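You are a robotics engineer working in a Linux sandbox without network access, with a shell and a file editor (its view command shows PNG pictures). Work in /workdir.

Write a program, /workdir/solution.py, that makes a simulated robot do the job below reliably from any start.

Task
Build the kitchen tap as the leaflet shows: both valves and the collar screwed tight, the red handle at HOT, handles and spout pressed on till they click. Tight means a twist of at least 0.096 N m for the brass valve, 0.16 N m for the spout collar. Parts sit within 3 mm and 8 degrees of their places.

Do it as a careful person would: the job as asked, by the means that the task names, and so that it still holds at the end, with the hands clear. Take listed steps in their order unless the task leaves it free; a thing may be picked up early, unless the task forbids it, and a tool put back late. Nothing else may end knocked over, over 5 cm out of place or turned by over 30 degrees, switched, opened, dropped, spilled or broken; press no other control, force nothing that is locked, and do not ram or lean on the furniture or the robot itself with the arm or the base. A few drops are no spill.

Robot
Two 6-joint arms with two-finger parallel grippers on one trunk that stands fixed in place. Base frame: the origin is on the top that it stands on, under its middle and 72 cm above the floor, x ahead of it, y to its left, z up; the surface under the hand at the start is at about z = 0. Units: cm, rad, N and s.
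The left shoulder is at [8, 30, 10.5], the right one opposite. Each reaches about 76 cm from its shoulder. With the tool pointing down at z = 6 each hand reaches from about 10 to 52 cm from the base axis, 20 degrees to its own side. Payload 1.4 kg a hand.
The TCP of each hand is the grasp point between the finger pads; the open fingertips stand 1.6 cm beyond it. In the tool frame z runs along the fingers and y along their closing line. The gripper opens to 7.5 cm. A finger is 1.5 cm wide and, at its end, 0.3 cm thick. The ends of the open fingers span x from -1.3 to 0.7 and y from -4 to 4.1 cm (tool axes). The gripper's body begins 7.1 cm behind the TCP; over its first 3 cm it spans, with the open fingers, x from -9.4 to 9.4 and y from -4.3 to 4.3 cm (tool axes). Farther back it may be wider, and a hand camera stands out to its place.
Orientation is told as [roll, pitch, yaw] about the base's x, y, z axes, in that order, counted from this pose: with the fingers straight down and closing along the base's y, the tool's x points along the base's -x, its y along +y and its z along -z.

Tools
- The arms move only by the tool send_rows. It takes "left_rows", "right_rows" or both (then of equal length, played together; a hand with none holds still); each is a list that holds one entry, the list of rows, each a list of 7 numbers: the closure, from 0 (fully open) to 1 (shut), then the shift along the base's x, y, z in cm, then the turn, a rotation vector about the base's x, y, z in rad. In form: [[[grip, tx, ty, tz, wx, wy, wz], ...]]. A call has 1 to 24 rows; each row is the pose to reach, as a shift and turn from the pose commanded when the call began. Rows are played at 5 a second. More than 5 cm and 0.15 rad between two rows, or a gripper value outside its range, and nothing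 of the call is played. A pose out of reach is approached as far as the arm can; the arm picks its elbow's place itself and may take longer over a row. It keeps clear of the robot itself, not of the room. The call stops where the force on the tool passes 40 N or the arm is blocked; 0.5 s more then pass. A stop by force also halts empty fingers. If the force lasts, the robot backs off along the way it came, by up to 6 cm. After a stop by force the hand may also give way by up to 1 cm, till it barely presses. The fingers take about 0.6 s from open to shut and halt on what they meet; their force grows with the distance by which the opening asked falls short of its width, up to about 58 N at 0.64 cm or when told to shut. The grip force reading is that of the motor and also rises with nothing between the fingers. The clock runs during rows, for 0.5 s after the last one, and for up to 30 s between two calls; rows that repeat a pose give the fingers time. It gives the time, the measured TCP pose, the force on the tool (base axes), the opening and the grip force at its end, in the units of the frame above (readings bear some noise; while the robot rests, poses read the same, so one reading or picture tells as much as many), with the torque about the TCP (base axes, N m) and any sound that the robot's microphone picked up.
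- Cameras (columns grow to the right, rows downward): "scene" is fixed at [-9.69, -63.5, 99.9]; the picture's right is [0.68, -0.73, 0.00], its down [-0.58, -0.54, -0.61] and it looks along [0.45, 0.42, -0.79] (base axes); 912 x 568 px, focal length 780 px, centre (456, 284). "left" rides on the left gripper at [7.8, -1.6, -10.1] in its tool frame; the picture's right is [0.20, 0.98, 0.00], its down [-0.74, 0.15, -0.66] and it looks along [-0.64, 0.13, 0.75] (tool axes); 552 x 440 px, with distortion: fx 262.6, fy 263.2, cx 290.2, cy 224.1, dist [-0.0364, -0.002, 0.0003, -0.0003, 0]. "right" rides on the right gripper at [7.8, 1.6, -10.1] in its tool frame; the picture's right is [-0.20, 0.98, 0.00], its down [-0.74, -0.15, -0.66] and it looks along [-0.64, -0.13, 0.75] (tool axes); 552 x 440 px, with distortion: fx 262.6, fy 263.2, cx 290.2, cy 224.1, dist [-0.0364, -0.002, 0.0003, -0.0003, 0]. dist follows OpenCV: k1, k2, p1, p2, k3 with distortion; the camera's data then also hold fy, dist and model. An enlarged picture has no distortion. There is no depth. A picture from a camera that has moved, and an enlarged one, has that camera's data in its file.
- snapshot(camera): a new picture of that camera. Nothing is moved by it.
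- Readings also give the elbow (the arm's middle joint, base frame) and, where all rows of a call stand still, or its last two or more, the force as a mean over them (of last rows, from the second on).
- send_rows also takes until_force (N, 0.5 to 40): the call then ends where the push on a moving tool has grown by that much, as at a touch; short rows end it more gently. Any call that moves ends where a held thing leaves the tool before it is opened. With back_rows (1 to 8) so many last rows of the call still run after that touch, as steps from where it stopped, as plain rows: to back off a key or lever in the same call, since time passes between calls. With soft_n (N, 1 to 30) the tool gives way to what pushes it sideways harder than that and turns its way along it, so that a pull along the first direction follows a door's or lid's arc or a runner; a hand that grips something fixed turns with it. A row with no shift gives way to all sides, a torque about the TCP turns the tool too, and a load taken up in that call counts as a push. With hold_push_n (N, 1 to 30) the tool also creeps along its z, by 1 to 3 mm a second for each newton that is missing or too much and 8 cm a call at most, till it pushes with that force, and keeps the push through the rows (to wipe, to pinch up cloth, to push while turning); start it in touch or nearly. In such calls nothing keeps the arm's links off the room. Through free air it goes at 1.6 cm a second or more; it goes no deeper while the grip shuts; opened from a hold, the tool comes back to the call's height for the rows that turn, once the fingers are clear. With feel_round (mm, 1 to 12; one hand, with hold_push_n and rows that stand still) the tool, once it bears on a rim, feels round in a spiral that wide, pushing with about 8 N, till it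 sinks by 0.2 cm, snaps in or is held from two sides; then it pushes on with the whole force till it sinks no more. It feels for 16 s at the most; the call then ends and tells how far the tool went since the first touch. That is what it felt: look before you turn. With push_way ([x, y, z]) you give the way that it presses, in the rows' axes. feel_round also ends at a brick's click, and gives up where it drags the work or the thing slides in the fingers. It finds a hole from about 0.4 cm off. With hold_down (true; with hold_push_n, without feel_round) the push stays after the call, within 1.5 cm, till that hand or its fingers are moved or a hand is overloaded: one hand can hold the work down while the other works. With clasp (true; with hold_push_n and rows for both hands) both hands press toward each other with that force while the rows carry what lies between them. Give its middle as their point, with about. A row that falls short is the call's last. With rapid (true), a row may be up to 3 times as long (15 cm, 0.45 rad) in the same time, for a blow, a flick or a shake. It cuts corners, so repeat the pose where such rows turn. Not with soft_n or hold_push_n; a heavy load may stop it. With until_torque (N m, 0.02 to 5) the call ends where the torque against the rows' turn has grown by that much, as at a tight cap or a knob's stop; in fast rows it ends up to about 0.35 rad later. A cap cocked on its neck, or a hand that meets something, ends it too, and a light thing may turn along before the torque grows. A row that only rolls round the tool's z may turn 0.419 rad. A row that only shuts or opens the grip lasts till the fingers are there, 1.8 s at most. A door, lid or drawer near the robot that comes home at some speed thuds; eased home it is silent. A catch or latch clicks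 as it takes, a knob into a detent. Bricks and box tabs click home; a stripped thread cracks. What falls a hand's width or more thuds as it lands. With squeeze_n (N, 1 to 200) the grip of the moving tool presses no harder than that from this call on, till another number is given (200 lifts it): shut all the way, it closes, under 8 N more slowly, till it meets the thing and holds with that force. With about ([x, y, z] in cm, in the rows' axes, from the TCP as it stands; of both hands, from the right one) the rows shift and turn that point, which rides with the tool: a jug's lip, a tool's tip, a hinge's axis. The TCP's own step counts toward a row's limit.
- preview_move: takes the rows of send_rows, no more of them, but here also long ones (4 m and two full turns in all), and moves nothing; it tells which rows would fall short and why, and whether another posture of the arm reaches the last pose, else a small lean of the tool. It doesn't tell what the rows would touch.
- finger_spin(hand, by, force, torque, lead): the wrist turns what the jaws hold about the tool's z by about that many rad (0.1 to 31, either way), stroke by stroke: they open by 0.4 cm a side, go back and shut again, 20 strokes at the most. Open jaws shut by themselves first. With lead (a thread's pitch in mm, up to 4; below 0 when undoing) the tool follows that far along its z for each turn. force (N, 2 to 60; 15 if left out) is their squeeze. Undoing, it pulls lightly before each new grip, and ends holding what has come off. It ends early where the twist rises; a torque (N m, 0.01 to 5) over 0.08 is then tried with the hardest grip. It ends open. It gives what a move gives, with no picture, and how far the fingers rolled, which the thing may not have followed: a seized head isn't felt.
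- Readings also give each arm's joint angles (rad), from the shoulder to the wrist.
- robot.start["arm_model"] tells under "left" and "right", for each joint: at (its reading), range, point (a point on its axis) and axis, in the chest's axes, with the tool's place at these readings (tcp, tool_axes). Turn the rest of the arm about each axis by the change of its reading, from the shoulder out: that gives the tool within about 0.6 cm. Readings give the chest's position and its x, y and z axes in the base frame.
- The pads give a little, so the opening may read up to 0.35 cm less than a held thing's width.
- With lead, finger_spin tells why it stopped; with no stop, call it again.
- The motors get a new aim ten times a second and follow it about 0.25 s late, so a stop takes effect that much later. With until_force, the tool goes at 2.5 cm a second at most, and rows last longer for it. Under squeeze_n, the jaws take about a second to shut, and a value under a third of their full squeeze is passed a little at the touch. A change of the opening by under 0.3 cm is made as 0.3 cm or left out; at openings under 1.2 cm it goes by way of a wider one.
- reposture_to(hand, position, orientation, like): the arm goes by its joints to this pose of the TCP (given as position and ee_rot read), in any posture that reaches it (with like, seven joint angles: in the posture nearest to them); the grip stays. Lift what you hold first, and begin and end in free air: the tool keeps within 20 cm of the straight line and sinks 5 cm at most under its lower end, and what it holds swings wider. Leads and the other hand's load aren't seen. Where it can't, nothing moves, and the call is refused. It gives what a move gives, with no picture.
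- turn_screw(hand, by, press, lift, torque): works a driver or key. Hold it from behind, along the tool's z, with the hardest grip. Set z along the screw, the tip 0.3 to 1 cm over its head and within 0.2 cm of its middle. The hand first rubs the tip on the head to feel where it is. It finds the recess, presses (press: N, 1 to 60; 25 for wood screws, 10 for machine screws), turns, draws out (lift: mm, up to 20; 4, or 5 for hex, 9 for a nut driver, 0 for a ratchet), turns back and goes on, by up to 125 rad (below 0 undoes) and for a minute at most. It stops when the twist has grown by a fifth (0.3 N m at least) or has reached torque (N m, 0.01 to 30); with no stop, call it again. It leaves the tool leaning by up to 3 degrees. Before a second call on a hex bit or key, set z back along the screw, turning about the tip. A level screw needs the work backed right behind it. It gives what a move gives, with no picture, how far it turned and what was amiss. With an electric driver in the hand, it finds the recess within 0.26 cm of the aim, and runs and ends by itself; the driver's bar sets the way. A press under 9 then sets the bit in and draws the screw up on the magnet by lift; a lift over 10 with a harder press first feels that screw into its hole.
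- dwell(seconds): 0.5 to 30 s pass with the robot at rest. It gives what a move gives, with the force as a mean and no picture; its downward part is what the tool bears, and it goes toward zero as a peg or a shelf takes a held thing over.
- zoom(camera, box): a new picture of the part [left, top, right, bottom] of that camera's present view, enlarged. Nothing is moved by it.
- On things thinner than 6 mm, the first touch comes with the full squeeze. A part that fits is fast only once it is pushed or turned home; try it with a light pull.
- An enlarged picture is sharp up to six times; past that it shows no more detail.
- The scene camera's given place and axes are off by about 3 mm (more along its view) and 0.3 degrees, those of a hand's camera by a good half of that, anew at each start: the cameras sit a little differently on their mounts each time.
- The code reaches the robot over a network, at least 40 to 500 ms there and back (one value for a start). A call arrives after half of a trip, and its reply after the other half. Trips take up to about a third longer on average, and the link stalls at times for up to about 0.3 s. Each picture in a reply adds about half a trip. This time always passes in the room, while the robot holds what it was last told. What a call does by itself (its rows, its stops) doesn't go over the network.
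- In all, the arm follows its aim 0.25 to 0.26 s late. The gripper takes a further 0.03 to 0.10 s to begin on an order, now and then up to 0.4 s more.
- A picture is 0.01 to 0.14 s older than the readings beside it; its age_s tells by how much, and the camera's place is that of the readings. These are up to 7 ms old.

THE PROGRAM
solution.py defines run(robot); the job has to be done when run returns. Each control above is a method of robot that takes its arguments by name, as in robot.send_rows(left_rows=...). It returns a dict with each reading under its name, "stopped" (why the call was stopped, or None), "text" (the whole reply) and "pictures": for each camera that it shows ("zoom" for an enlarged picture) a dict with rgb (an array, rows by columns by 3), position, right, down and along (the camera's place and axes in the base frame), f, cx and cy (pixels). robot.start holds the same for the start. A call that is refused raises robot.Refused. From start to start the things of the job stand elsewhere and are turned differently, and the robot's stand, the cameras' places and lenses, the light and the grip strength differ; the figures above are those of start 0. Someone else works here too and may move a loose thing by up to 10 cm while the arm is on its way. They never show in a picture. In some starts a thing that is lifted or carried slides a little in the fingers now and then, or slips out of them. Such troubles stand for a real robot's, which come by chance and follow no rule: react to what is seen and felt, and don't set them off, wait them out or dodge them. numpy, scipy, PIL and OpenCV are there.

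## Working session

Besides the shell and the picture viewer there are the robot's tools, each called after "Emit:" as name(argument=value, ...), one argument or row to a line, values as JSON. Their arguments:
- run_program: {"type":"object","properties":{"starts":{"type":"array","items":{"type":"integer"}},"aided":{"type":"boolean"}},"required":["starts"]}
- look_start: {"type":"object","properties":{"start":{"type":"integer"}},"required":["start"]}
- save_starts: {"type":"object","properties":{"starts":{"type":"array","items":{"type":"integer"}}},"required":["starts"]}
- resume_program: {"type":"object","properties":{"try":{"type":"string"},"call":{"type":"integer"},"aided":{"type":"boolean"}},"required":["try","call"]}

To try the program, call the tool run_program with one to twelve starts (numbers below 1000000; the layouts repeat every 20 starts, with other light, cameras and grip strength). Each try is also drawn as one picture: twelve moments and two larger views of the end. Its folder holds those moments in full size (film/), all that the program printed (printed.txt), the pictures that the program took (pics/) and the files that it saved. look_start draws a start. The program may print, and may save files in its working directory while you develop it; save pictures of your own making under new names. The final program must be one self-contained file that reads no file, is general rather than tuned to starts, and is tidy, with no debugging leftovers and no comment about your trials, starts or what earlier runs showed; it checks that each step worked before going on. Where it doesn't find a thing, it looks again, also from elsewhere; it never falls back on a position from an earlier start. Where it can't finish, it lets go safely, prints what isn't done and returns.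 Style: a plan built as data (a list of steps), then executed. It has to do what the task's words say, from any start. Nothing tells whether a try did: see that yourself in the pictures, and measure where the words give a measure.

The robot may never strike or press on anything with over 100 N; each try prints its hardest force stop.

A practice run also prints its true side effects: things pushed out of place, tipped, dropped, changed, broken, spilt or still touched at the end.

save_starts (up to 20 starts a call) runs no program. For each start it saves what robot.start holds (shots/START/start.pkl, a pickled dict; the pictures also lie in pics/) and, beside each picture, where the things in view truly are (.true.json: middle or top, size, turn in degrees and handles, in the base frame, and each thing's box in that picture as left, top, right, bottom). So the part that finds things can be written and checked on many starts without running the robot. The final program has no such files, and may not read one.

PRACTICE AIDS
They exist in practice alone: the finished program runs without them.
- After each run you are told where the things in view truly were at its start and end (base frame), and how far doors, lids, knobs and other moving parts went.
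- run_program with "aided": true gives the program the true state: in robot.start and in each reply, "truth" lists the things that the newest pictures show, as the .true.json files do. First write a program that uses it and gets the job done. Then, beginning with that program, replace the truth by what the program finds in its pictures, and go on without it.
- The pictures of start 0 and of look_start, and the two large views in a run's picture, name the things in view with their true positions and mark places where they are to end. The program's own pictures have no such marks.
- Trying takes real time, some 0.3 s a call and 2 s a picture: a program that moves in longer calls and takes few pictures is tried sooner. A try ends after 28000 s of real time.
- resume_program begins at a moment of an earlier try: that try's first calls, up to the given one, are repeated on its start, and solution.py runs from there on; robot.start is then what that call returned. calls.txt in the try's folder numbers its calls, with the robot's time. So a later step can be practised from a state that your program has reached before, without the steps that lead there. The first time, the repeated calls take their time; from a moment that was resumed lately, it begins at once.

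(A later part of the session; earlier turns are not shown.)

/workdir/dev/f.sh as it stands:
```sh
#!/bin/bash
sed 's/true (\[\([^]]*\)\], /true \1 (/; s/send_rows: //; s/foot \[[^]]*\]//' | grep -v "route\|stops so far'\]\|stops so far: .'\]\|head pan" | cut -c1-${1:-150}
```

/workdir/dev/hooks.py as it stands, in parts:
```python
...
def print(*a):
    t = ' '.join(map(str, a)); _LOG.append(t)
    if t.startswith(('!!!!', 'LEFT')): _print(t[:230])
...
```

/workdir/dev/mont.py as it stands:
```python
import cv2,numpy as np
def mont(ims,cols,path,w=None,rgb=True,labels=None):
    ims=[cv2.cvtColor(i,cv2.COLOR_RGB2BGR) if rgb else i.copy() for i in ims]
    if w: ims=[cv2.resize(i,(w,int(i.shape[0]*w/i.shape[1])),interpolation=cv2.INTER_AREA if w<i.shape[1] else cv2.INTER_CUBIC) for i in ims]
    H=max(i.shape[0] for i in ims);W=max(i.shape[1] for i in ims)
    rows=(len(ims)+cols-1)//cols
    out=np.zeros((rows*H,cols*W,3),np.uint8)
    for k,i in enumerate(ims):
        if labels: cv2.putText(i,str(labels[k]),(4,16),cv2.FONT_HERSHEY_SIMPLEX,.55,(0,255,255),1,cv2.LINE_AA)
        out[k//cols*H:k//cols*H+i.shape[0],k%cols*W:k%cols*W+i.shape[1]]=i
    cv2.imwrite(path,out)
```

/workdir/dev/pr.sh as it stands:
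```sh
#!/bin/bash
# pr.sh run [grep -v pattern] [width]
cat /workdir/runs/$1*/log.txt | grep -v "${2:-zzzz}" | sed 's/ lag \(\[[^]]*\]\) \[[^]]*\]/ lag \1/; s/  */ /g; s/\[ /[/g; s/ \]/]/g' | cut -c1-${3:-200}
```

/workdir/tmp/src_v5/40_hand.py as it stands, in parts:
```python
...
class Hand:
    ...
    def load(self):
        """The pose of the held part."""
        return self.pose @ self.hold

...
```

```bash
cd /workdir; dev/pr.sh 028_start39 | awk '/#### step 9/{f=1} f' | dev/f.sh 170 | head -70
```

```text
#### step 9 spout at middle
plan spout middle right tilt 17 pick 1 place -15
 fit#544 [1026] spout 0.38 c0.35 n197 d=[0.65 -0.86 -0.56] rot=[-1.95 -3.64 6.31]
[1026] locate spout est [34.16 -26.62 3.4] lean 90.0 yaw 102.2 true 33.3, -26.9, 3.4 (-127.0, 90) | r tcp [30.83 -21.17 9.31] yaw 0.7 lag [-0. 0.03 -0.35] F [0. -0.2 0.8]
 fit#545 [1028] spout 0.37 c0.35 n211 d=[0.1 0.03 -0.02] rot=[0.87 -0.47 0.07]
== mark 9x at call 1028
!!!! trouble Trouble('the spout is not where it was') ['perform:1597', 'put:1395', 'take:1328', 'locate:1211']
spout at middle: the spout is not where it was
 fit#546 [1038] tap 0.56 c0.33 n478 d=[-0.16 0.25 -0.07] rot=[0.2 -0.68 -0.08]
 fit#547 [1041] tap 0.55 c0.32 n464 d=[0.7 -1.07 0.96] rot=[-0.83 1. -0.16]
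tap [36.53 -3.92 0.] -0.17089802620407543 [(array([-0. , -0.04, -0.06]), array([0.37, -0.42, -1.43]), array([0.15, 0.14, -0.03])), (array([0. , 0.04, -0.74]), array([0.26
== mark 9+ at call 1041
#### step 9 spout at middle
 fit#548 [1044] tap 0.51 c0.37 n301 d=[0.54 -0.22 0.14] rot=[-0.48 0.36 0.06]
 fit#549 [1044] tap 0.51 c0.37 n300 d=[0.96 -0.27 0.1] rot=[-0.56 0.85 -0.36]
 fit#550 [1048] shroud 0.13 c0.01 n216 d=[-0.06 -1.23 0.94] rot=[1.57 1.49 -1.38]
 fit#551 [1048] blue handle 0.16 c0.01 n259 d=[0.28 -0.84 0.93] rot=[-2.42 1.17 -3.89]
 fit#552 [1048] limiter 0.21 c0.06 n51 d=[0.06 -1.58 0.74] rot=[-0.32 -0.73 0.01]
 fit#553 [1048] collar 0.16 c0.01 n168 d=[0.24 -1.65 0.69] rot=[0.5 1.87 2.99]
 fit#554 [1048] foot 0.19 c0.08 n302 d=[0.23 -0.11 0.9] rot=[0.63 -0.44 -0.56]
 glints [0.1, 0.08]
 identify [31.59 10.02 3.38] ['spout'] -> None
 fit#555 [1049] valve 0.12 c0.08 n259 d=[1.12 -0.19 -0.02] rot=[0.7 -0.04 -12.53]
 fit#556 [1049] limiter 0.38 c0.34 n125 d=[0.08 -0.01 -0.07] rot=[-0.05 -1.32 -4.07]
 identify [35.95 12.98 1.85] ['limiter', 'limiter'] -> None
 fit#557 [1050] valve 0.12 c0.09 n241 d=[0.34 -0.28 0.84] rot=[-0.56 4.24 16.06]
 fit#558 [1050] limiter 0.40 c0.29 n109 d=[0.01 0. -0.02] rot=[-0.09 -0.62 4.94]
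 identify [43.49 13. 1.84] ['limiter', 'limiter'] -> None
 fit#559 [1053] tap 0.53 c0.39 n341 d=[-0.43 0.97 -0.07] rot=[2.24 1.39 -0.2]
 fit#560 [1059] tap 0.53 c0.40 n241 d=[-0.23 0.24 -0.18] rot=[1.22 -0.39 0.21]
 fit#561 [1063] bush 0.15 c0.08 n156 d=[0.51 0.05 0.65] rot=[-0.42 1. 6.21]
 fit#562 [1063] foot 0.18 c0.13 n245 d=[-1. -0.82 -0.33] rot=[-0.11 -0.01 -3.18]
 glints [0.0, 0.15]
 identify [49.95 29.38 3.77] ['spout'] -> None
 fit#563 [1066] tap 0.51 c0.31 n182 d=[-0.06 -0.67 -0.21] rot=[-1.92 -1.08 -0.56]
 fit#564 [1066] tap 0.52 c0.31 n182 d=[-0.09 -0.72 -0.23] rot=[-1.86 -1.14 -0.54]
 fit#565 [1070] valve 0.13 c0.04 n320 d=[0.01 0.41 -0.71] rot=[-0.07 0.92 20.18]
 fit#566 [1070] foot 0.41 c0.21 n334 d=[-0.08 -0.03 0.19] rot=[0.02 -1.49 -0.02]
 glints [0.63, 0.14]
 identify [24.38 -20.34 3.11] ['spout', 'spout'] -> spout
 known spout est [33.75 -26.48 3.4] lean 90.0 yaw 120.1 true 33.3, -26.9, 3.4 (-127.0, 90)
plan spout middle right tilt 17 pick 2 place -15
 fit#567 [1075] spout 0.50 c0.34 n220 d=[-0.15 -0.13 -0.68] rot=[0.46 0.57 -1.06]
[1075] locate spout est [33.48 -26.72 3.4] lean 90.0 yaw 153.1 true 33.3, -26.9, 3.4 (-127.0, 90) | r tcp [30.6 -20.99 9.44] yaw 3.2 lag [0.13 0. -0.17] F [-1. 0.3 0.9] w
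 fit#568 [1078] spout 0.49 c0.33 n218 d=[0.01 -0.08 -0.] rot=[-0.05 0.12 -0.13]
[1078] locate spout est [33.48 -26.82 3.4] lean 90.0 yaw -172.0 true 33.3, -26.9, 3.4 (-127.0, 90) | r tcp [30.15 -20.97 6.97] yaw 1.2 lag [0.03 0.06 -0.33] F [-0.1 -0.3 
 fit#569 [1080] spout 0.49 c0.36 n221 d=[-0.07 0.07 0.] rot=[0.37 1.27 0.4]
[1080] locate spout est [33.46 -26.7 3.4] lean 90.0 yaw -141.1 true 33.3, -26.9, 3.4 (-127.0, 90) | r tcp [29.66 -20.79 4.78] yaw 0.6 lag [-0. 0.21 -0.32] F [0.5 -0.1 0.8
 fit#570 [1084] spout 0.51 c0.38 n219 d=[-0.03 0.01 0.08] rot=[0.35 0.04 -0.14]
[1084] locate spout est [33.41 -26.71 3.4] lean 90.0 yaw -152.4 true 33.3, -26.9, 3.4 (-127.0, 90) | r tcp [29.38 -20.38 3.92] yaw 0.8 lag [0.01 0.02 -0.16] F [-0.9 -0.7 
 fit#571 [1087] spout 0.52 c0.36 n168 d=[0.07 -0.02 0.04] rot=[1.08 0.18 0.49]
 fit#572 [1087] spout 0.53 c0.36 n164 d=[0.07 -0.03 0.11] rot=[1.76 -0.44 0.53]
[1087] hold1  spout est [33.56 -27.24 3.43] lean 90.2 yaw -27.7 true 33.4, -27.5, 3.4 (-134.0, 90) | r tcp [29.29 -21.04 3.94] yaw 1.4 lag [0.11 0.64 -0.03] F [-0.5 -1.4 
 fit#573 [1089] spout 0.51 c0.35 n168 d=[0. -0.04 0.02] rot=[-0.15 0.31 -0.5]
 fit#574 [1089] spout 0.52 c0.34 n169 d=[0. -0.04 0.1] rot=[0.09 -0.61 -0.52]
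[1089] hold1  spout est [33.38 -26.93 5.31] lean 91.6 yaw -115.2 true 33.2, -27.1, 5.2 (144.0, 92) | r tcp [29.22 -20.65 6.03] yaw 0.8 lag [0.18 0.24 0.89] F [1. 0.6 -4.]
 fit#575 [1096] tap 0.56 c0.32 n639 d=[-0.25 -0.04 0.1] rot=[-0.87 0.38 -0.23]
 fit#576 [1097] tap 0.57 c0.44 n328 d=[-0.48 0.49 0.87] rot=[0.92 0.59 -0.56]
 fit#577 [1098] tap 0.53 c0.31 n459 d=[-0.05 0.03 0.] rot=[-0.01 -0.07 0.06]
 fit#578 [1098, 1097] spout 0.63 c0.38 n113 d=[-0.07 0.08 -0.01] rot=[-0.66 -1.4 0.55]
 fit#579 [1098, 1097] spout 0.63 c0.38 n113 d=[-0.07 0.08 -0.01] rot=[-0.69 -1.46 0.61]
[1098] hold2  spout est [34.17 -9.95 23.68] lean 1.8 yaw 67.3 true 34.1, -10.0, 23.7 (-23.0, 1) | r tcp [36.28 -4.07 19.52] yaw -15.1 lag [0.25 -0.18 0.78] F [-0.3 -0.3 -
 fit#580 [1101] tap 0.57 c0.47 n318 d=[-0.06 -0. -0.07] rot=[0.14 0.04 0.5]
 fit#581 [1102] tap 0.53 c0.30 n432 d=[0.03 -0.03 -0.05] rot=[0.02 -0.19 -0.08]
 fit#582 [1102, 1101] spout 0.62 c0.34 n119 d=[-0.06 0.02 0.01] rot=[-0. -0.16 0.41]
 fit#583 [1102, 1101] spout 0.62 c0.34 n119 d=[-0.07 0.02 0.01] rot=[-0.02 -0.18 0.43]
[1102] hold2  spout est [33.8 -9.6 23.09] lean 0.7 yaw 64.6 true 33.8, -9.7, 23.1 (-26.0, 1) | r tcp [36.22 -3.76 19.02] yaw -18.2 lag [0.28 -0.04 1.09] F [-0.1 -3.4 -3.4
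[1111] lowered short -0.06 [-0.01 0.03] | r tcp [36.13 -3.76 15.94] yaw -18.3 lag [0.27 -0.16 0.57] F [0. 0.3 -1.4] w 1.92
 fit#584 [1112] tap 0.57 c0.41 n390 d=[-0.01 0.02 -0.05] rot=[-0.14 0.06 0.03]
 fit#585 [1113] tap 0.51 c0.32 n355 d=[-0.03 0.02 0.05] rot=[0.08 0.13 0.17]
```

```bash
cd /workdir; dev/pr.sh 028_start39 | grep -n "#### step\|!!!!" | cut -c1-100; dev/pr.sh 028_start39 | awk '/#### step 9/{c++} c==0' | tail -3 | cut -c1-150;  dev/pr.sh 028_start39 | grep -B32 "does not find the tap'" | dev/f.sh 150
```

```text
4:#### step 0 valve at COLD
247:#### step 1 valve at HOT
303:#### step 2 shroud at HOT
354:#### step 3 shroud at COLD
398:#### step 4 red handle at HOT
436:!!!! trouble Trouble('the right camera does not find the tap') ['perform:1597', 'put:1400', 'lin
491:#### step 4 red handle at HOT
573:#### step 5 blue handle at COLD
628:#### step 6 limiter at middle
677:#### step 7 bush at middle
746:#### step 8 collar at middle
810:#### step 9 spout at middle
816:!!!! trouble Trouble('the spout is not where it was') ['perform:1597', 'put:1395', 'take:1328', 
822:#### step 9 spout at middle
 fit#543 [1022] collar 0.68 c0.56 n371 d=[-0.06 -0. 0.15] rot=[-0.05 -0.45 -0.01]
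[1022] follow 0.09 collar est [36.5 -3.9 10.59] lean 0.0 true ([36.5, -3.9, 10.5], -139.0, 0) | r tcp [36.38 -3.83 11.8] yaw -36.1 lag [0.12 -0.15 0.0
== mark 9 at call 1023
 fit#282 [526] red handle 0.78 c0.56 n298 d=[-0.06 -0.17 0.03] rot=[-0.01 -0.03 0.]
[526] locate red handle est [42.47 19.64 2.73] lean 0.0 true 42.5, 19.7, 2.7 (-90.0, 0) | l tcp [42.18 19.98 4.45] yaw -15.8 lag [-0.04 0.18 -0.45] F 
 fit#283 [529] red handle 0.78 c0.55 n298 d=[-0.03 -0.02 0.] rot=[0.03 -0.02 0.]
[529] locate red handle est [42.44 19.62 2.73] lean 0.0 true 42.5, 19.7, 2.7 (-90.0, 0) | l tcp [42.31 19.79 3.9] yaw -15.9 lag [-0.04 0.02 -0.4] F [-
 fit#284 [531] red handle 0.68 c0.44 n259 d=[-0.07 0.1 0.12] rot=[-0.2 0.12 0.01]
 fit#285 [531] red handle 0.68 c0.44 n259 d=[-0.07 0.1 0.13] rot=[-0.21 0.14 0.05]
[531] hold1  red handle est [42.49 19.64 2.73] lean 0.1 true 42.5, 19.7, 2.7 (-90.0, 0) | l tcp [42.42 19.71 3.78] yaw -15.5 lag [-0.15 0.1 -0.28] F [
 fit#286 [533] red handle 0.70 c0.46 n259 d=[-0. 0. 0.] rot=[-0.02 0.02 0.]
 fit#287 [533] red handle 0.70 c0.46 n259 d=[-0. 0. 0.] rot=[-0.02 0.02 0.02]
[533] hold1  red handle est [42.06 19.79 4.61] lean 1.8 true 42.1, 19.8, 4.6 (-90.0, 2) | l tcp [42.03 19.86 5.67] yaw -15.6 lag [0.24 -0.05 0.83] F [
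 fit#288 [539] tap 0.53 c0.33 n538 d=[0.07 0.18 0.48] rot=[-0.03 -0.71 -0.06]
 fit#289 [540] tap 0.52 c0.44 n640 d=[0.13 0.01 0.17] rot=[-0.94 0.73 0.1]
 fit#290 [540] tap 0.52 c0.44 n640 d=[0.13 0.01 0.17] rot=[-0.94 0.74 0.1]
 fit#291 [541] tap 0.44 c0.17 n471 d=[0.1 0.06 -0.03] rot=[0.03 0.12 0.1]
 fit#292 [541] tap 0.45 c0.18 n481 d=[-0.9 0.34 -0.23] rot=[0. -1.38 -1.95]
 fit#293 [541, 540] red handle 0.72 c0.35 n34 d=[0.05 -0.04 -0.05] rot=[-0.02 -0.06 -0.]
 fit#294 [541, 540] red handle 0.70 c0.35 n33 d=[0.04 -0.04 -0.04] rot=[-0.04 -0.07 3.04]
[541] hold2  red handle est [36.34 4.43 17.06] lean 1.2 true 36.4, 4.4, 17.0 (-114.0, 1) | l tcp [36.22 4.59 18.16] yaw -39.8 lag [0.1 0.05 -0.15] F [
 fit#295 [543] tap 0.53 c0.44 n583 d=[0.06 0.13 0.09] rot=[0.17 -0.07 0.26]
 fit#296 [544] tap 0.43 c0.20 n554 d=[-0.05 -0.02 0.04] rot=[-0.05 -0.01 -0.15]
 fit#297 [544] tap 0.47 c0.21 n558 d=[-0.48 -0.01 -0.06] rot=[-0.14 -1.23 -0.5]
 fit#298 [544, 543] red handle 0.78 c0.36 n31 d=[-0.04 0.03 0.04] rot=[-0.15 0.06 -0.]
 fit#299 [544, 543] red handle 0.77 c0.35 n31 d=[-0.04 0.04 0.05] rot=[-0.12 0.19 -2.62]
[544] hold2  red handle est [36.44 4.34 15.36] lean 0.7 true 36.5, 4.3, 15.4 (-115.0, 1) | l tcp [36.39 4.48 16.41] yaw -40.3 lag [0.04 0.12 0.05] F [
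 fit#300 [549] tap 0.52 c0.42 n562 d=[-0.02 -0.02 -0.04] rot=[0.08 0.04 -0.01]
 fit#301 [549] tap 0.52 c0.42 n562 d=[-0.02 -0.02 -0.04] rot=[0.08 0.04 -0.01]
 fit#302 [550] tap 0.41 c0.19 n560 d=[-0.05 -0.04 0.06] rot=[-0.08 -0.04 -0.06]
 fit#303 [550] tap 0.44 c0.20 n566 d=[-0.59 0. -0.16] rot=[-0.09 -1.76 -0.46]
 fit#304 [551] tap 0.53 c0.40 n405 d=[-0.57 -0.2 0.03] rot=[-0.1 -1.76 0.21]
 fit#305 [552] tap 0.43 c0.20 n567 d=[-0.04 0.2 -0.16] rot=[-0.05 0.02 -0.71]
 fit#306 [552] tap 0.43 c0.20 n568 d=[-0.02 0.21 -0.21] rot=[0.02 -0.03 -0.66]
== mark 4x at call 552
!!!! trouble Trouble('the right camera does not find the tap') ['perform:1597', 'put:1400', 'line_up:1344', 'cross_check:1257', 'get_bearings:1089']
```

```bash
cd /workdir; cat > tmp/t60.py <<'E'
import pickle,glob,sys,numpy as np
from collections import defaultdict
for d in sorted(glob.glob(f'runs/{sys.argv[1]}*')):
    D=pickle.load(open(d+'/dbg.pkl','rb'))
    s=defaultdict(list)
    for f in D['fits']:
        if f['contrast']>0.2: s[f['shape']].append(f['score'])
    print(d[-7:], ' '.join(f"{k[:6]}:{np.percentile(v,5):.2f}/{np.median(v):.2f}" for k,v in sorted(s.items())))
E
python3 tmp/t60.py 028; cat dev/show.py
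```

```text
start32 blue h:0.65/0.79 bush:0.52/0.70 collar:0.69/0.72 foot:0.41/0.41 limite:0.72/0.77 other:0.61/0.64 red ha:0.77/0.81 shroud:0.58/0.66 spout:0.52/0.65 tap:0.38/0.59 valve:0.66/0.70
start33 blue h:0.75/0.80 bush:0.70/0.80 collar:0.64/0.76 limite:0.73/0.81 other:0.66/0.66 red ha:0.78/0.82 shroud:0.67/0.76 spout:0.59/0.69 tap:0.56/0.66 valve:0.68/0.76
start34 blue h:0.66/0.82 bush:0.63/0.78 collar:0.43/0.71 foot:0.43/0.43 limite:0.72/0.75 other:0.67/0.68 red ha:0.80/0.83 shroud:0.58/0.73 spout:0.46/0.61 tap:0.43/0.64 valve:0.57/0.73
start35 blue h:0.77/0.81 bush:0.68/0.79 collar:0.64/0.75 limite:0.74/0.79 other:0.70/0.72 red ha:0.79/0.82 shroud:0.64/0.75 spout:0.57/0.69 tap:0.51/0.64 valve:0.62/0.74
start36 blue h:0.72/0.79 bush:0.32/0.71 collar:0.69/0.71 foot:0.44/0.44 limite:0.74/0.76 other:0.65/0.67 red ha:0.79/0.84 shroud:0.60/0.70 spout:0.56/0.67 tap:0.55/0.65 valve:0.69/0.76
start37 blue h:0.76/0.81 bush:0.68/0.82 collar:0.69/0.75 foot:0.47/0.47 limite:0.77/0.81 other:0.65/0.67 red ha:0.80/0.84 shroud:0.72/0.78 spout:0.57/0.70 tap:0.51/0.66 valve:0.65/0.76
start38 blue h:0.62/0.78 bush:0.59/0.80 collar:0.66/0.72 foot:0.43/0.43 limite:0.73/0.76 other:0.66/0.66 red ha:0.75/0.78 shroud:0.60/0.74 spout:0.58/0.63 tap:0.44/0.61 valve:0.55/0.71
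start39 blue h:0.66/0.71 bush:0.57/0.65 collar:0.56/0.62 foot:0.41/0.44 limite:0.37/0.68 other:0.61/0.64 red ha:0.67/0.76 shroud:0.58/0.68 spout:0.41/0.60 tap:0.32/0.55 valve:0.59/0.65
start40 blue h:0.54/0.81 bush:0.62/0.77 collar:0.65/0.69 foot:0.43/0.43 limite:0.39/0.76 other:0.66/0.69 red ha:0.77/0.81 shroud:0.65/0.75 spout:0.56/0.69 tap:0.54/0.61 valve:0.56/0.72
start41 blue h:0.70/0.79 bush:0.60/0.71 collar:0.69/0.75 foot:0.29/0.39 limite:0.67/0.77 other:0.66/0.66 red ha:0.80/0.85 shroud:0.62/0.78 spout:0.53/0.65 tap:0.56/0.65 valve:0.62/0.75
start42 blue h:0.36/0.78 bush:0.68/0.81 collar:0.68/0.74 foot:0.20/0.31 limite:0.39/0.78 other:0.68/0.68 red ha:0.81/0.84 shroud:0.71/0.77 spout:0.56/0.68 tap:0.56/0.68 valve:0.54/0.74
start43 blue h:0.40/0.72 bush:0.40/0.71 collar:0.65/0.70 foot:0.50/0.50 limite:0.36/0.74 other:0.62/0.66 red ha:0.65/0.78 shroud:0.63/0.75 spout:0.58/0.63 tap:0.51/0.58 valve:0.58/0.68
import sys,glob,pickle,json,os
sys.path.insert(0,'/workdir/dev')
from mont import mont
for f in sorted(glob.glob('/workdir/src/*.py')): exec(open(f).read())
np.set_printoptions(precision=2,suppress=True,linewidth=200)
def rundir(k): return sorted(glob.glob(f'/workdir/runs/{k}*'))[-1] if k!='last' else sorted(glob.glob('/workdir/runs/*/dbg.pkl'))[-1][:-8]
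def shp(n): return TAP if n=='tap' else SHAPES.get(n)
def loadrun(k):
    d=rundir(k);return d,pickle.load(open(d+'/dbg.pkl','rb'))
def offset(d,D):
    if 'off' not in D:
        z=[c for c,n,_,_ in D['log'] if n=='zoom'];fs=sorted(glob.glob(d+'/pics/*_zoom.png'),key=lambda s:int(os.path.basename(s).split('_')[0]))
        D['off']=dict(zip(z,fs[-len(z):]))
    return D['off']
def rgbof(d,D,c): return cv2.cvtColor(cv2.imread(offset(d,D)[c]),cv2.COLOR_BGR2RGB)
def viewof(d,D,v):
    w=View(dict(rgb=rgbof(d,D,v['call']),f=v['f'],cx=v['c'][0]+.5,cy=v['c'][1]+.5),v['camera'],v['tool'],v['width']);w.call=v['call'];return w
def overlay(v,items,k=1.0,im=None):
    im=cv2.resize(v.rgb,None,fx=k,fy=k,interpolation=cv2.INTER_CUBIC) if im is None else im
    for (s,p,o),col in zip(items,[(0,255,0),(255,0,255),(0,255,255),(255,255,0)]*9):
        for u in v.outline(s,p,o)[1]: cv2.circle(im,tuple(np.round(((u+.5)*k-.5)*16).astype(int)),9,col,-1,cv2.LINE_AA,4)
    return im
def pic(d,D,c,k=1.0,ov=True):
    im=cv2.resize(rgbof(d,D,c),None,fx=k,fy=k,interpolation=cv2.INTER_CUBIC);n=0
    for f in D['fits']:
        for v in f['views']:
            if v['call']==c and shp(f['shape']) and ov:
                w=viewof(d,D,v)
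                for u in w.outline(shp(f['shape']),f['pose'],[(shp(a),b) for a,b in f['others']])[1]: cv2.circle(im,tuple(np.round(((u+.5)*k-.5)*16).astype(int)),9,(0,255,0) if f['shape']=='tap' else (255,0,255),-1,cv2.LINE_AA,4)
    return im
if __name__=='__main__':
    d,D=loadrun(sys.argv[1]);a=[x for x in sys.argv[2:] if x[0].isdigit()];o=dict(x.split('=') for x in sys.argv[2:] if '=' in x)
    cs=[int(x) for x in a] or sorted(offset(d,D))
    mont([pic(d,D,c,float(o.get('k',1)),o.get('ov','1')=='1') for c in cs],int(o.get('cols',3)),'/workdir/tmp/a.png',labels=cs)
```

```bash
cd /workdir; python3 dev/show.py 028_start39 549 550 551 552 1026 1028 k=0.8 cols=3 ov=1; python3 -c "
from PIL import Image; print(Image.open('/workdir/tmp/a.png').size)"
```

```text
(1326, 708)
```

View /workdir/tmp/a.png

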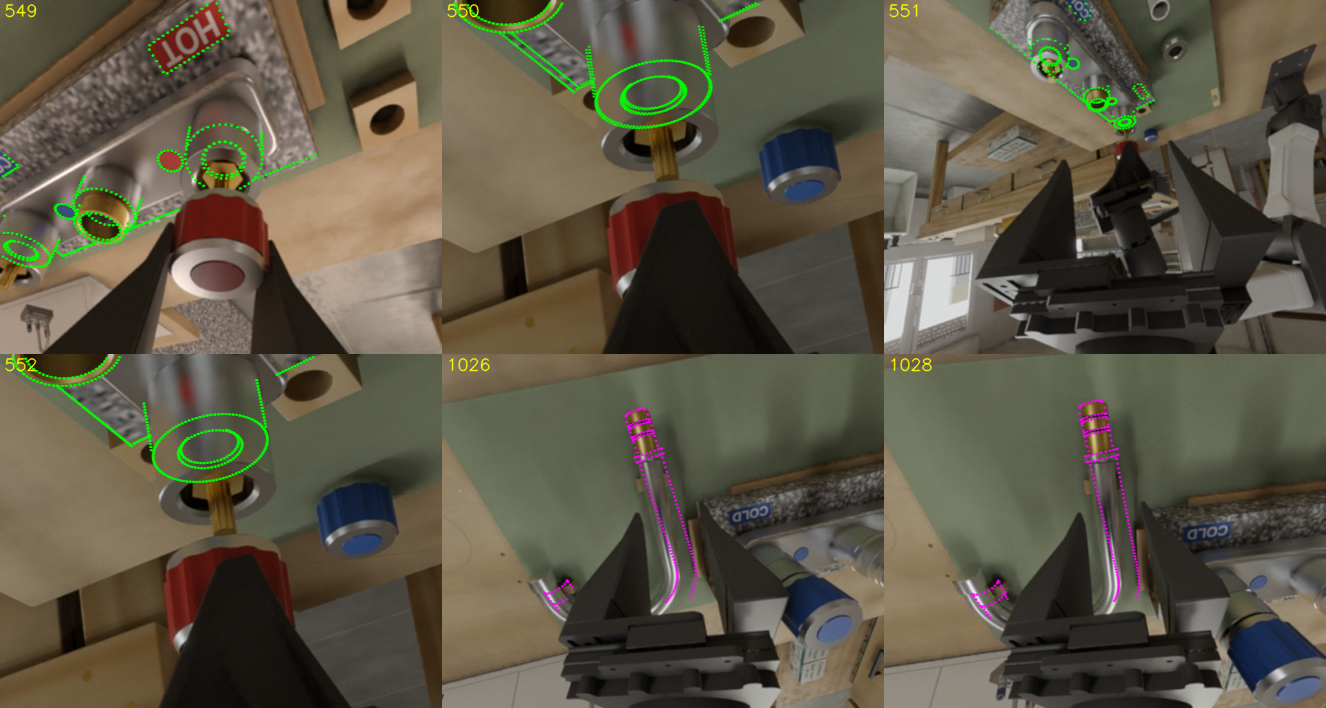

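```bash
cd /workdir; grep -l "left the tool\|thud" runs/*/log.txt | tr '\n' ' '; echo; grep -h "left the tool\|thud" runs/02*/log.txt | cut -c1-220 | head; echo; for d in runs/028_*; do echo "$d: $(grep ' push \| bear \|snap\|#### step [4579]' $d/log.txt | awk '/####/{printf " | %s:", $4; last=""; next} /snap/{printf " SNAP"; next} {for(i=1;i<=NF;i++) if($i=="push"){printf " %s", $(i+1); if($(i+2)=="False") printf "!"} else if($i=="bear"){printf " b"; if($(i+1)=="False") printf "!"}}')"; done | cut -c6-260
```

```text
runs/023_start1/log.txt runs/024_start23/log.txt runs/024_start24/log.txt runs/024_start25/log.txt runs/024_start27/log.txt runs/024_start28/log.txt runs/024_start30/log.txt runs/024_start31/log.txt runs/028_start36/log.txt 
   [394] send_rows: stopped in row 10 (left hand): the held thing left the tool; the commanded pose is now the measured one ['stopped in row 10 (left hand): the held thing left the tool; the commanded pose is now the mea
   [92] send_rows: stopped in row 5 (right hand): the held thing left the tool; the commanded pose is now the measured one ['stopped in row 5 (right hand): the held thing left the tool; the commanded pose is now the meas
!!!! trouble Trouble('the right arm was stopped: stopped in row 5 (right hand): the held thing left the tool; the commanded pose is now the measured one') ['perform:1514', 'put:1317', 'take:1268', 'nudge:800', 'play:786'
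valve at COLD: the right arm was stopped: stopped in row 5 (right hand): the held thing left the tool; the commanded pose is now the measured one
   [394] send_rows: stopped in row 16 (left hand): the held thing left the tool; the commanded pose is now the measured one ['stopped in row 16 (left hand): the held thing left the tool; the commanded pose is now the mea
   [339] send_rows: stopped in row 7 (left hand): the held thing left the tool; the commanded pose is now the measured one ['stopped in row 7 (left hand): the held thing left the tool; the commanded pose is now the measu
   [572] send_rows: stopped in row 7 (left hand): the held thing left the tool; the commanded pose is now the measured one ['stopped in row 7 (left hand): the held thing left the tool; the commanded pose is now the measu
!!!! trouble Trouble('the left arm was stopped: stopped in row 7 (left hand): the held thing left the tool; the commanded pose is now the measured one') ['perform:1514', 'put:1317', 'take:1268', 'nudge:800', 'play:786']
blue handle at COLD: the left arm was stopped: stopped in row 7 (left hand): the held thing left the tool; the commanded pose is now the measured one
   [825] send_rows: stopped in row 4 (right hand): the held thing left the tool; the commanded pose is now the measured one ['stopped in row 4 (right hand): the held thing left the tool; the commanded pose is now the mea

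028_start32:  | red: 8 13 18 SNAP 23 | blue: 8 13 SNAP 18 | bush: 8 11 14 17 20 23 8 13 18 23 28 8 13 18 23 28 33 8 13 18 23 28 33 38 | spout: b b b b b SNAP b
028_start33:  | red: 8 13 18 SNAP 23 | blue: 8 13 SNAP 18 | bush: 8 11 14 8 13 18 23 28 | spout: b b b b b b b SNAP b
028_start34:  | red: 8 13 18 SNAP 23 | blue: 8 13 SNAP 18 | bush: 8 11 14 17 20 8 13 18 23 28 | spout: b b b b b b b b SNAP b
028_start35:  | red: 8 13 18 SNAP 23 | blue: 8 13 18 SNAP 23 | bush: 8 11 14 17 8 13 18 23 28 | spout: b b b b b b SNAP b
028_start36:  | red: 8 13 18 SNAP 23 | blue: 8 13 SNAP 18 | bush: 8 11 14 17 8 13 18 23 28 | spout: b b b b b b SNAP b
028_start37:  | red: 8 13 SNAP 18 | blue: 8 13 18 SNAP 23 | bush: 8 11 14 17 8 13 18 23 28 8 13 18 23 28 33 | spout: b b b b b b b b b SNAP b
028_start38:  | red: 8 13 SNAP 18 | blue: 8 13 18 SNAP 23 | bush: 8 11 14 17 8 13 18 23 28 | spout: b b b b b b SNAP b
028_start39:  | red: | red: 8 13 18 SNAP 23 | blue: 8 13 18 SNAP 23 | bush: 8 11 14 17 8 13 18 23 28 | spout: | spout: b b b b b b b SNAP b
028_start40:  | red: 8 13 18 SNAP 23 | blue: 8 13 SNAP 18 | bush: 8 11 14 8 13 18 23 28 | spout: b b b b b b SNAP b
028_start41:  | red: 8 13 18 SNAP 23 | blue: 8 13 SNAP 18 | bush: 8 11 14 17 20 8 13 18 23 28 | spout: b b b b b b b b b b b SNAP b
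028_start42:  | red: 8 13 SNAP 18 | blue: 8 13 18 SNAP 23 | bush: 8 11 14 8 13 18 23 28 | spout: b b b b b b b b SNAP b
028_start43:  | red: | red: 8 13 SNAP 18 | blue: 8 13 18 SNAP 23 | bush: 8 11 14 17 8 13 18 23 28 | spout: b b b b b b b b b b SNAP b
```

```bash
cd /workdir; for s in 40 42 43; do echo == $s; dev/pr.sh 028_start$s | grep -B6 -A0 "!!!!" | dev/f.sh 170 | grep -v mark; dev/pr.sh 028_start$s | grep "known \(collar\|red\)" | dev/f.sh 120; done
```

```text
== 40
[754] follow -0.14 bush est [36.5 -3.9 9.66] lean 0.0 true 36.5, -3.9, 9.8 (-102.0, 0) | r tcp [35.66 -4.61 15.89] yaw 41.1 lag [0.17 0.06 -0.08] F [-2. -1.4 -1.7] w 0.0
#### step 8 collar at middle
plan collar middle right tilt 12 pick 30 place 41
 fit#352 [757] collar 0.22 c0.06 n234 d=[1.64 -0.59 3.1] rot=[-0.21 2.02 0.01]
!!!! trouble Trouble('the collar is not where it was') ['perform:1597', 'put:1395', 'take:1326', 'locate:1211']
 known collar est [25.11 1.68 2.3] lean 0.0 true 25.0, 2.0, 2.3 (-90.0, 0)
 known red handle est [42.03 19.73 2.73] lean 0.0 true 42.5, 19.7, 2.7 (-90.0, 0)
 known collar est [23.24 -4.82 2.3] lean 0.0 true 23.1, -4.9, 2.3 (-91.0, 0)
== 42
[705] follow -0.16 bush est [36.5 -4. 9.64] lean 0.0 true 36.5, -4.0, 9.8 (-101.0, 1) | r tcp [35.95 -4.33 15.87] yaw 41.6 lag [0.15 0.01 0.08] F [-2.2 -1.5 -2.4] w 0.0
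#### step 8 collar at middle
plan collar middle right tilt 12 pick 89 place 41
 fit#335 [708] collar 0.12 c0.01 n193 d=[3.21 0.2 1.77] rot=[-1.27 0.23 0.]
!!!! trouble Trouble('the collar is not where it was') ['perform:1597', 'put:1395', 'take:1326', 'locate:1211']
 known collar est [25.06 1.79 2.3] lean 0.0 true 25.0, 2.0, 2.3 (-90.0, 0)
 known red handle est [42.24 19.78 2.72] lean 0.0 true 42.5, 19.7, 2.7 (-90.0, 0)
 known collar est [22.07 10.42 2.3] lean 0.0 true 22.2, 10.5, 2.3 (-89.0, 0)
== 43
#### step 4 red handle at HOT
plan red handle HOT left tilt 16 pick -16 place -39
 fit#195 [472] red handle 0.10 c0.06 n163 d=[0.25 3.07 2.07] rot=[-0.75 -1.68 0.01]
!!!! trouble Trouble('the red handle is not where it was') ['perform:1597', 'put:1395', 'take:1326', 'locate:1211']
 known collar est [25.05 1.84 2.3] lean 0.0 true 25.0, 2.0, 2.3 (-90.0, 0)
 known red handle est [42.27 19.8 2.72] lean 0.0 true 42.5, 19.7, 2.7 (-90.0, 0)
 known collar est [25.05 1.84 2.3] lean 0.0 true 25.0, 2.0, 2.3 (-90.0, 0)
 known red handle est [33.73 18.06 2.72] lean 0.0 true 33.9, 18.1, 2.7 (-94.0, 0)
```

```bash
cd /workdir; dev/pr.sh 028_start32 | awk '/#### step 7/{f=1} /#### step 8/{f=0} f' | grep -v "fit#" | dev/f.sh 175 | tail -42; echo; dev/pr.sh 028_start36 | grep -B4 -A8 "left the tool" | dev/f.sh 170
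```

```text
[671] locate bush est [25.01 -5.48 2.6] lean 0.0 true 25.0, -5.5, 2.6 (-90.0, 0) | r tcp [24.72 -5.75 4.71] yaw 52.8 lag [0.1 -0.1 -0.57] F [0.3 -0.2 1.5] w 4.5
[676] hold1  bush est [24.96 -5.46 2.65] lean 0.2 true 25.0, -5.5, 2.6 (-90.0, 0) | r tcp [24.67 -5.62 4.5] yaw 53.0 lag [-0.01 -0.05 -0.44] F [0.1 -1.5 1.4] w 2.16
[678] hold1  bush est [24.8 -5.59 4.73] lean 1.3 true 24.9, -5.6, 4.6 (-90.0, 1) | r tcp [24.54 -5.71 6.58] yaw 53.1 lag [0.12 0.05 0.49] F [1. -0.3 -1.2] w 2.16
[686] hold2  bush est [36.18 -3.67 15.2] lean 1.5 true 36.2, -3.7, 15.3 (-102.0, 1) | r tcp [35.9 -3.96 17.06] yaw 41.2 lag [0.23 -0.06 -0.32] F [-4.1 -2.7 -2.] w 2.16
[693] hold2  bush est [36.48 -3.92 12.96] lean 1.0 true 36.5, -3.9, 13.1 (-102.0, 2) | r tcp [36.22 -4.15 14.79] yaw 40.6 lag [0.21 0. 0.25] F [-1. -0.5 -1.4] w 2.16
[700] lowered short 0.09 [0.12 0.11] | r tcp [36.28 -4.12 13.82] yaw 40.6 lag [-0.32 -0.3 -0.93] F [2.4 1.1 5.4] w 2.16
[702] hold2  bush est [36.59 -3.81 12.1] lean 2.0 true 36.6, -3.8, 12.2 (-103.0, 1) | r tcp [36.28 -4.1 13.92] yaw 40.5 lag [-0.28 -0.39 -0.98] F [2.4 1.1 5.4] w 2.16
sits_true True bush [0.11 0.13 0.21] lean 2.0
[703] push 8 True foot 10.64 | r tcp [36.39 -4.14 13.86] yaw 40.4 lag [-0.45 -0.31 -1.96] F [-2.7 -3.1 4.2] w 2.16
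[704] push 11 True foot 10.59 | r tcp [36.35 -4.09 13.81] yaw 40.4 lag [-0.54 -0.51 -2.73] F [-1. -0.9 8.6] w 2.16
[705] push 14 True foot 10.33 | r tcp [36.17 -4.33 13.55] yaw 40.3 lag [-0.51 -0.42 -3.26] F [-0.8 -1.5 10.6] w 2.14
[706] push 17 True foot 10.29 | r tcp [36.15 -4.35 13.51] yaw 40.4 lag [-0.67 -0.59 -4.22] F [-1.7 -1.3 14.2] w 2.14
[707] push 20 True foot 10.22 | r tcp [36.13 -4.38 13.44] yaw 40.3 lag [-0.83 -0.74 -4.92] F [-1.1 -0.8 19.1] w 2.14
[708] push 23 True foot 9.37 | r tcp [36.08 -4.41 12.59] yaw 40.3 lag [-0.98 -0.91 -4.85] F [-1.5 -1.7 17.8] w 2.12
[711] follow 1.38 bush est [36.5 -3.9 11.18] lean 0.0 true 36.4, -4.0, 11.3 (-95.0, 8) | r tcp [36.13 -4.23 12.85] yaw 40.2 lag [0.06 -0.01 -0.25] F [-0.8 -0.9 -0.1] w 3.73
== mark 7p at call 712
[719] follow 1.30 bush est [36.5 -3.9 11.1] lean 0.0 true 36.4, -4.0, 11.3 (-95.0, 8) | r tcp [35.72 -4.45 16.41] yaw 40.4 lag [0.1 -0.01 0.18] F [2.8 3.4 2.5] w 1.4
[722] follow 1.28 bush est [36.5 -3.9 11.08] lean 0.0 true 36.4, -4.0, 11.3 (-95.0, 8) | r tcp [36.04 -4.2 14.88] yaw 40.4 lag [0.08 -0.06 0.16] F [2.9 2.1 0.9] w 0.0
[725] push 8 True | r tcp [36.02 -4.4 13.02] yaw 40.5 lag [-0.67 -0.6 -2.87] F [-1.1 -1.1 9.2] w 0.0
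[726] push 13 True | r tcp [36.02 -4.42 12.94] yaw 40.5 lag [-1.1 -1. -4.12] F [-2.5 -1.3 13.7] w 0.0
[727] push 18 True | r tcp [36.02 -4.4 12.82] yaw 40.5 lag [-1.57 -1.48 -5.28] F [-3.6 -3.6 19.1] w 0.0
[728] push 23 True | r tcp [36.05 -4.43 12.55] yaw 40.6 lag [-2.1 -1.93 -6.26] F [-2.9 -1.3 22.7] w 0.0
[729] push 28 True | r tcp [36. -4.49 11.98] yaw 40.6 lag [-2.59 -2.38 -6.88] F [-2.5 -2.8 24.9] w 0.0
[733] follow 1.07 bush est [36.5 -3.9 10.87] lean 0.0 true 36.5, -4.0, 11.0 (-95.0, 6) | r tcp [35.66 -4.58 16.04] yaw 40.4 lag [0.15 0.11 -0.17] F [-2.5 -0.9 -1.6] w 0.0
[736] follow 0.95 bush est [36.5 -3.9 10.75] lean 0.0 true 36.5, -4.0, 11.0 (-95.0, 6) | r tcp [35.99 -4.31 14.66] yaw 40.4 lag [0.14 0.02 -0.56] F [0.3 -0.2 -0.2] w 0.0
[741] push 8 True | r tcp [36. -4.47 12.79] yaw 40.4 lag [-0.65 -0.54 -2.81] F [-0.1 0. 12.3] w 0.0
[742] push 13 True | r tcp [36. -4.49 12.68] yaw 40.6 lag [-1.09 -0.95 -4.04] F [-3.6 -1.6 12.2] w 0.0
[743] push 18 True | r tcp [36.01 -4.45 12.59] yaw 40.6 lag [-1.57 -1.44 -5.24] F [-1.2 -0.5 18.2] w 0.0
[744] push 23 True | r tcp [35.98 -4.46 12.31] yaw 40.7 lag [-2.05 -1.92 -6.21] F [-2.9 -1.1 22.1] w 0.0
[745] push 28 True | r tcp [35.9 -4.56 11.73] yaw 40.7 lag [-2.51 -2.34 -6.84] F [-1.4 -0.9 25.3] w 0.0
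[746] push 33 True | r tcp [35.96 -4.55 11.41] yaw 40.8 lag [-3.15 -2.9 -7.67] F [-2.8 -0.7 28.4] w 0.0
[750] follow 0.53 bush est [36.6 -3.9 10.33] lean 0.0 true 36.5, -4.0, 10.4 (-94.0, 4) | r tcp [35.8 -4.53 15.87] yaw 40.6 lag [0.12 0.17 -0.17] F [-2.4 -1.4 -0.8] w 0.0
[753] follow 0.53 bush est [36.6 -3.9 10.33] lean 0.0 true 36.5, -4.0, 10.4 (-94.0, 4) | r tcp [35.98 -4.37 14.08] yaw 40.6 lag [0.1 0.05 -0.37] F [1.7 0.6 0.3] w 0.0
[757] push 8 True | r tcp [36.09 -4.35 12.19] yaw 40.3 lag [-0.76 -0.66 -2.42] F [-0.9 -1.3 8.6] w 0.0
[758] push 13 True | r tcp [36.07 -4.34 12.15] yaw 40.4 lag [-1.18 -1.11 -3.72] F [-1.3 -0.5 12.7] w 0.0
[759] push 18 True | r tcp [36.13 -4.38 11.49] yaw 40.4 lag [-1.72 -1.53 -4.35] F [-1.8 -2.3 14.2] w 0.0
[760] push 23 True | r tcp [36.13 -4.37 11.38] yaw 40.4 lag [-2.23 -2.03 -5.48] F [-1.7 -1.2 19.] w 0.0
[761] push 28 True | r tcp [35.99 -4.43 11.09] yaw 40.4 lag [-2.64 -2.5 -6.39] F [-1. -1.8 23.6] w 0.0
[762] push 33 True | r tcp [35.99 -4.46 10.72] yaw 40.3 lag [-3.23 -3.02 -7.18] F [-3.5 -0.8 26.6] w 0.0
[763] push 38 True | r tcp [36.02 -4.45 10.63] yaw 40.3 lag [-3.87 -3.61 -8.19] F [-2.8 -1.2 33.] w 0.0
[767] follow -0.11 bush est [36.6 -3.9 9.69] lean 0.0 true 36.6, -3.9, 9.8 (-93.0, 2) | r tcp [35.69 -4.62 15.83] yaw 40.3 lag [0.19 0.12 -0.34] F [-2.7 -1.7 -1.] w 0.0
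== mark 8 at call 767

 fit#194 [301] valve 0.74 c0.36 n314 d=[0.03 -0.01 -0.] rot=[-0.28 -0.05 -0.2]
[301] follow 0.41 valve est [36.5 4.4 10.51] lean 0.0 true 36.5, 4.4, 10.5 (-87.0, 0) | l tcp [36.35 4.6 12.48] yaw -87.3 lag [0.16 -0.17 -0.24] F [-1.9 1.8 -0.6] w 3.42
 fit#195 [325] valve 0.75 c0.36 n314 d=[0.02 0.03 -0.] rot=[-0.09 0.02 0.11]
[325] follow 0.23 valve est [36.5 4.4 10.33] lean 0.0 true 36.5, 4.4, 10.3 (-85.0, 0) | l tcp [36.38 4.68 12.11] yaw -85.2 lag [0.21 -0.27 -0.15] F [-1.6 0.5 -0.1] w 3.46
 [336] stopped in row 14 (left hand): the held thing left the tool; the commanded pose is now the measured one ['stopped in row 14 (left hand): the held thing left the to
 fit#196 [348] valve 0.81 c0.41 n319 d=[-0.11 0.07 -0.01] rot=[-0.27 0.07 -0.06]
[348] follow 0.04 valve est [36.5 4.4 10.14] lean 0.0 true 36.5, 4.4, 10.1 (-66.0, 0) | l tcp [36.68 4.58 12.01] yaw -126.4 lag [0.28 -0.28 -0.02] F [-2.5 2.3 -0.3] w 3.4
 [356] stopped in row 3 (left hand): the torque grew by the amount asked; the commanded pose is now the measured one ['stopped in row 3 (left hand): the torque grew by th
[369] tighten True T [-0.05, -0.05, 0.51] | l tcp [36.26 4.65 11.96] yaw -31.2 lag [0.05 0.01 -0.01] F [-1.4 0.2 0.1] w 1.58
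 fit#197 [372] tap 0.71 c0.52 n289 d=[0.29 -0.02 0.03] rot=[0.09 0.17 0.07]
 fit#198 [373] valve 0.76 c0.33 n318 d=[-0.04 0.02 0.03] rot=[0.05 -0.44 1.18]
[373] follow 0.06 valve est [36.5 4.4 10.16] lean 0.0 true 36.5, 4.4, 10.1 (-90.0, 0) | l tcp [36.03 4.76 11.97] yaw -33.8 lag [0.05 0.02 -0.04] F [-0.7 1.4 -1.1] w 3.42
== mark 2 at call 374
```

```bash
cd /workdir; for d in $(grep -l "left the tool" runs/*/log.txt); do echo "== $d"; grep -v "fit#\|route\|mark" $d | grep -B1 -A2 "\] send_rows: stopped.*left the tool" | sed 's/ lag \(\[[^]]*\]\) \[[^]]*\]/ /; s/  */ /g; s/\[ /[/g; s/ \]/]/g' | dev/f.sh 175 | cut -c1-175; done | head -50
```

```text
== runs/023_start1/log.txt
[388] follow 0.13 valve est [36.5 4.5 10.23] lean 0.0 true 36.6, 4.5, 10.5 (-86.0, 0) | l tcp [36.81 3.85 11.9] yaw -82.5 F [-2.1 1.6 -0.8] w 3.43
 [394] stopped in row 10 (left hand): the held thing left the tool; the commanded pose is now the measured one ['stopped in row 10 (left hand): the held thing left the tool; t
[415] tighten False T [0.32, -0.33, 0.05] | l tcp [36.85 3.95 11.94] yaw -52.9 F [-1.2 -1.7 0.8] w 1.62
[419] follow 0.35 valve est [36.5 4.5 10.45] lean 0.0 true 36.6, 4.5, 10.4 (-177.0, 0) | l tcp [36.85 4.01 12.12] yaw -52.9 F [-0.1 -0.1 0.6] w 3.43
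== runs/024_start23/log.txt
[91] hold1  valve est [35.36 12.72 3.86] lean 0.3 true 35.5, 13.0, 3.9 (-90.0, 0) | r tcp [35.32 12.42 6.] yaw 29.7 F [0.8 0.9 -0.3] w 1.63
 [92] stopped in row 5 (right hand): the held thing left the tool; the commanded pose is now the measured one ['stopped in row 5 (right hand): the held thing left the tool; th
!!!! trouble Trouble('the right arm was stopped: stopped in row 5 (right hand): the held thing left the tool; the commanded pose is now the measured one') ['perform:1514', 'pu
valve at COLD: the right arm was stopped: stopped in row 5 (right hand): the held thing left the tool; the commanded pose is now the measured one
--
[377] follow 0.59 valve est [36.6 4.5 10.69] lean 0.0 true 36.5, 4.5, 10.7 (-89.0, 0) | l tcp [36.39 4.69 12.3] yaw -88.9 F [-1.7 0.7 -0.3] w 3.44
 [394] stopped in row 16 (left hand): the held thing left the tool; the commanded pose is now the measured one ['stopped in row 16 (left hand): the held thing left the tool; t
[401] follow 0.39 valve est [36.6 4.5 10.49] lean 0.0 true 36.6, 4.5, 10.5 (-87.0, 0) | l tcp [36.36 4.68 12.29] yaw -86.7 F [-2.1 1.7 -1.6] w 3.4
[428] follow 0.24 valve est [36.6 4.5 10.34] lean 0.0 true 36.6, 4.5, 10.3 (-85.0, 0) | l tcp [36.4 4.79 12.31] yaw -85.2 F [-2.5 1.4 -1.5] w 3.4
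== runs/024_start24/log.txt
[324] follow 0.40 valve est [36.5 4.5 10.5] lean 0.0 true 36.5, 4.5, 10.7 (-88.0, 0) | l tcp [36.65 3.99 12.34] yaw -88.0 F [-2.7 1.8 -1.5] w 3.43
 [339] stopped in row 7 (left hand): the held thing left the tool; the commanded pose is now the measured one ['stopped in row 7 (left hand): the held thing left the tool; the
[348] follow 0.24 valve est [36.5 4.5 10.34] lean 0.0 true 36.6, 4.5, 10.5 (-85.0, 0) | l tcp [36.66 4.19 11.89] yaw -85.2 F [-2. 0.9 -1.2] w 3.37
[373] follow 0.07 valve est [36.5 4.5 10.17] lean 0.0 true 36.6, 4.5, 10.3 (-81.0, 0) | l tcp [36.78 4.01 12.26] yaw -81.9 F [-2.4 2. -0.5] w 3.42
== runs/024_start25/log.txt
[571] hold1  blue handle est [38.08 25.96 2.71] lean 0.4 true 38.3, 25.8, 2.7 (-90.0, 0) | l tcp [37.88 26.09 3.74] yaw -6.6 F [1.1 -0.2 0.9] w 3.98
 [572] stopped in row 7 (left hand): the held thing left the tool; the commanded pose is now the measured one ['stopped in row 7 (left hand): the held thing left the tool; the
!!!! trouble Trouble('the left arm was stopped: stopped in row 7 (left hand): the held thing left the tool; the commanded pose is now the measured one') ['perform:1514', 'put:
blue handle at COLD: the left arm was stopped: stopped in row 7 (left hand): the held thing left the tool; the commanded pose is now the measured one
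== runs/024_start27/log.txt
[824] hold1  collar est [25.08 2.17 4.48] lean 1.4 true 24.9, 1.8, 4.5 (-90.0, 1) | r tcp [25.04 2.27 5.92] yaw 29.7 F [0. -0.4 -1.5] w 3.74
 [825] stopped in row 4 (right hand): the held thing left the tool; the commanded pose is now the measured one ['stopped in row 4 (right hand): the held thing left the tool; t
!!!! trouble Trouble('the right arm was stopped: stopped in row 4 (right hand): the held thing left the tool; the commanded pose is now the measured one') ['perform:1514', 'pu
collar at middle: the right arm was stopped: stopped in row 4 (right hand): the held thing left the tool; the commanded pose is now the measured one
--
[975] hold1  collar est [24.82 2.23 2.31] lean 0.1 true 24.7, 1.8, 2.3 (-89.0, 0) | r tcp [24.57 2.27 3.69] yaw 75.0 F [0.5 -0.4 1.4] w 3.65
 [976] stopped in row 7 (right hand): the held thing left the tool; the commanded pose is now the measured one ['stopped in row 7 (right hand): the held thing left the tool; t
!!!! trouble Trouble('the right arm was stopped: stopped in row 7 (right hand): the held thing left the tool; the commanded pose is now the measured one') ['perform:1514', 'pu
collar at middle: the right arm was stopped: stopped in row 7 (right hand): the held thing left the tool; the commanded pose is now the measured one
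== runs/024_start28/log.txt
[395] hold1  shroud est [24.78 -26.39 2.15] lean 0.2 true 24.1, -26.8, 2.2 (-90.0, 0) | r tcp [24.5 -26.26 3.37] yaw -35.1 F [2.3 1.9 -0.5] w 3.89
!!!! trouble Trouble('the right arm was stopped: stopped in row 7 (right hand): the held thing left the tool; the commanded pose is now the measured one') ['perform:1514', 'pu
shroud at HOT: the right arm was stopped: stopped in row 7 (right hand): the held thing left the tool; the commanded pose is now the measured one
== runs/024_start30/log.txt
[1087] hold1  spout est [32.56 -27.42 5.26] lean 90.7 yaw -126.0 true 33.1, -27.1, 5.2 (159.0, 91) | r tcp [28.34 -21.42 5.93] yaw 1.2 F [1. 0.1 -3.6] w 1.9
 [1088] stopped in row 3 (right hand): the held thing left the tool; the commanded pose is now the measured one ['stops so far: 1', 'stopped in row 3 (right hand): the held th
!!!! trouble Trouble('the right arm was stopped: stopped in row 3 (right hand): the held thing left the tool; the commanded pose is now the measured one') ['perform:1514', 'pu
spout at middle: the right arm was stopped: stopped in row 3 (right hand): the held thing left the tool; the commanded pose is now the measured one
== runs/024_start31/log.txt
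[250] hold1  valve est [42.96 13.32 3.89] lean 0.1 true 42.9, 13.0, 3.9 (-87.0, 0) | l tcp [42.79 13.24 5.26] yaw -30.8 F [-1.6 0.4 0.9] w 2.26
 [251] stopped in row 2 (left hand): the held thing left the tool; the commanded pose is now the measured one ['stopped in row 2 (left hand): the held thing left the tool; the
!!!! trouble Trouble('the left arm was stopped: stopped in row 2 (left hand): the held thing left the tool; the commanded pose is now the measured one') ['perform:1514', 'put:
valve at HOT: the left arm was stopped: stopped in row 2 (left hand): the held thing left the tool; the commanded pose is now the measured one
== runs/028_start36/log.txt
```

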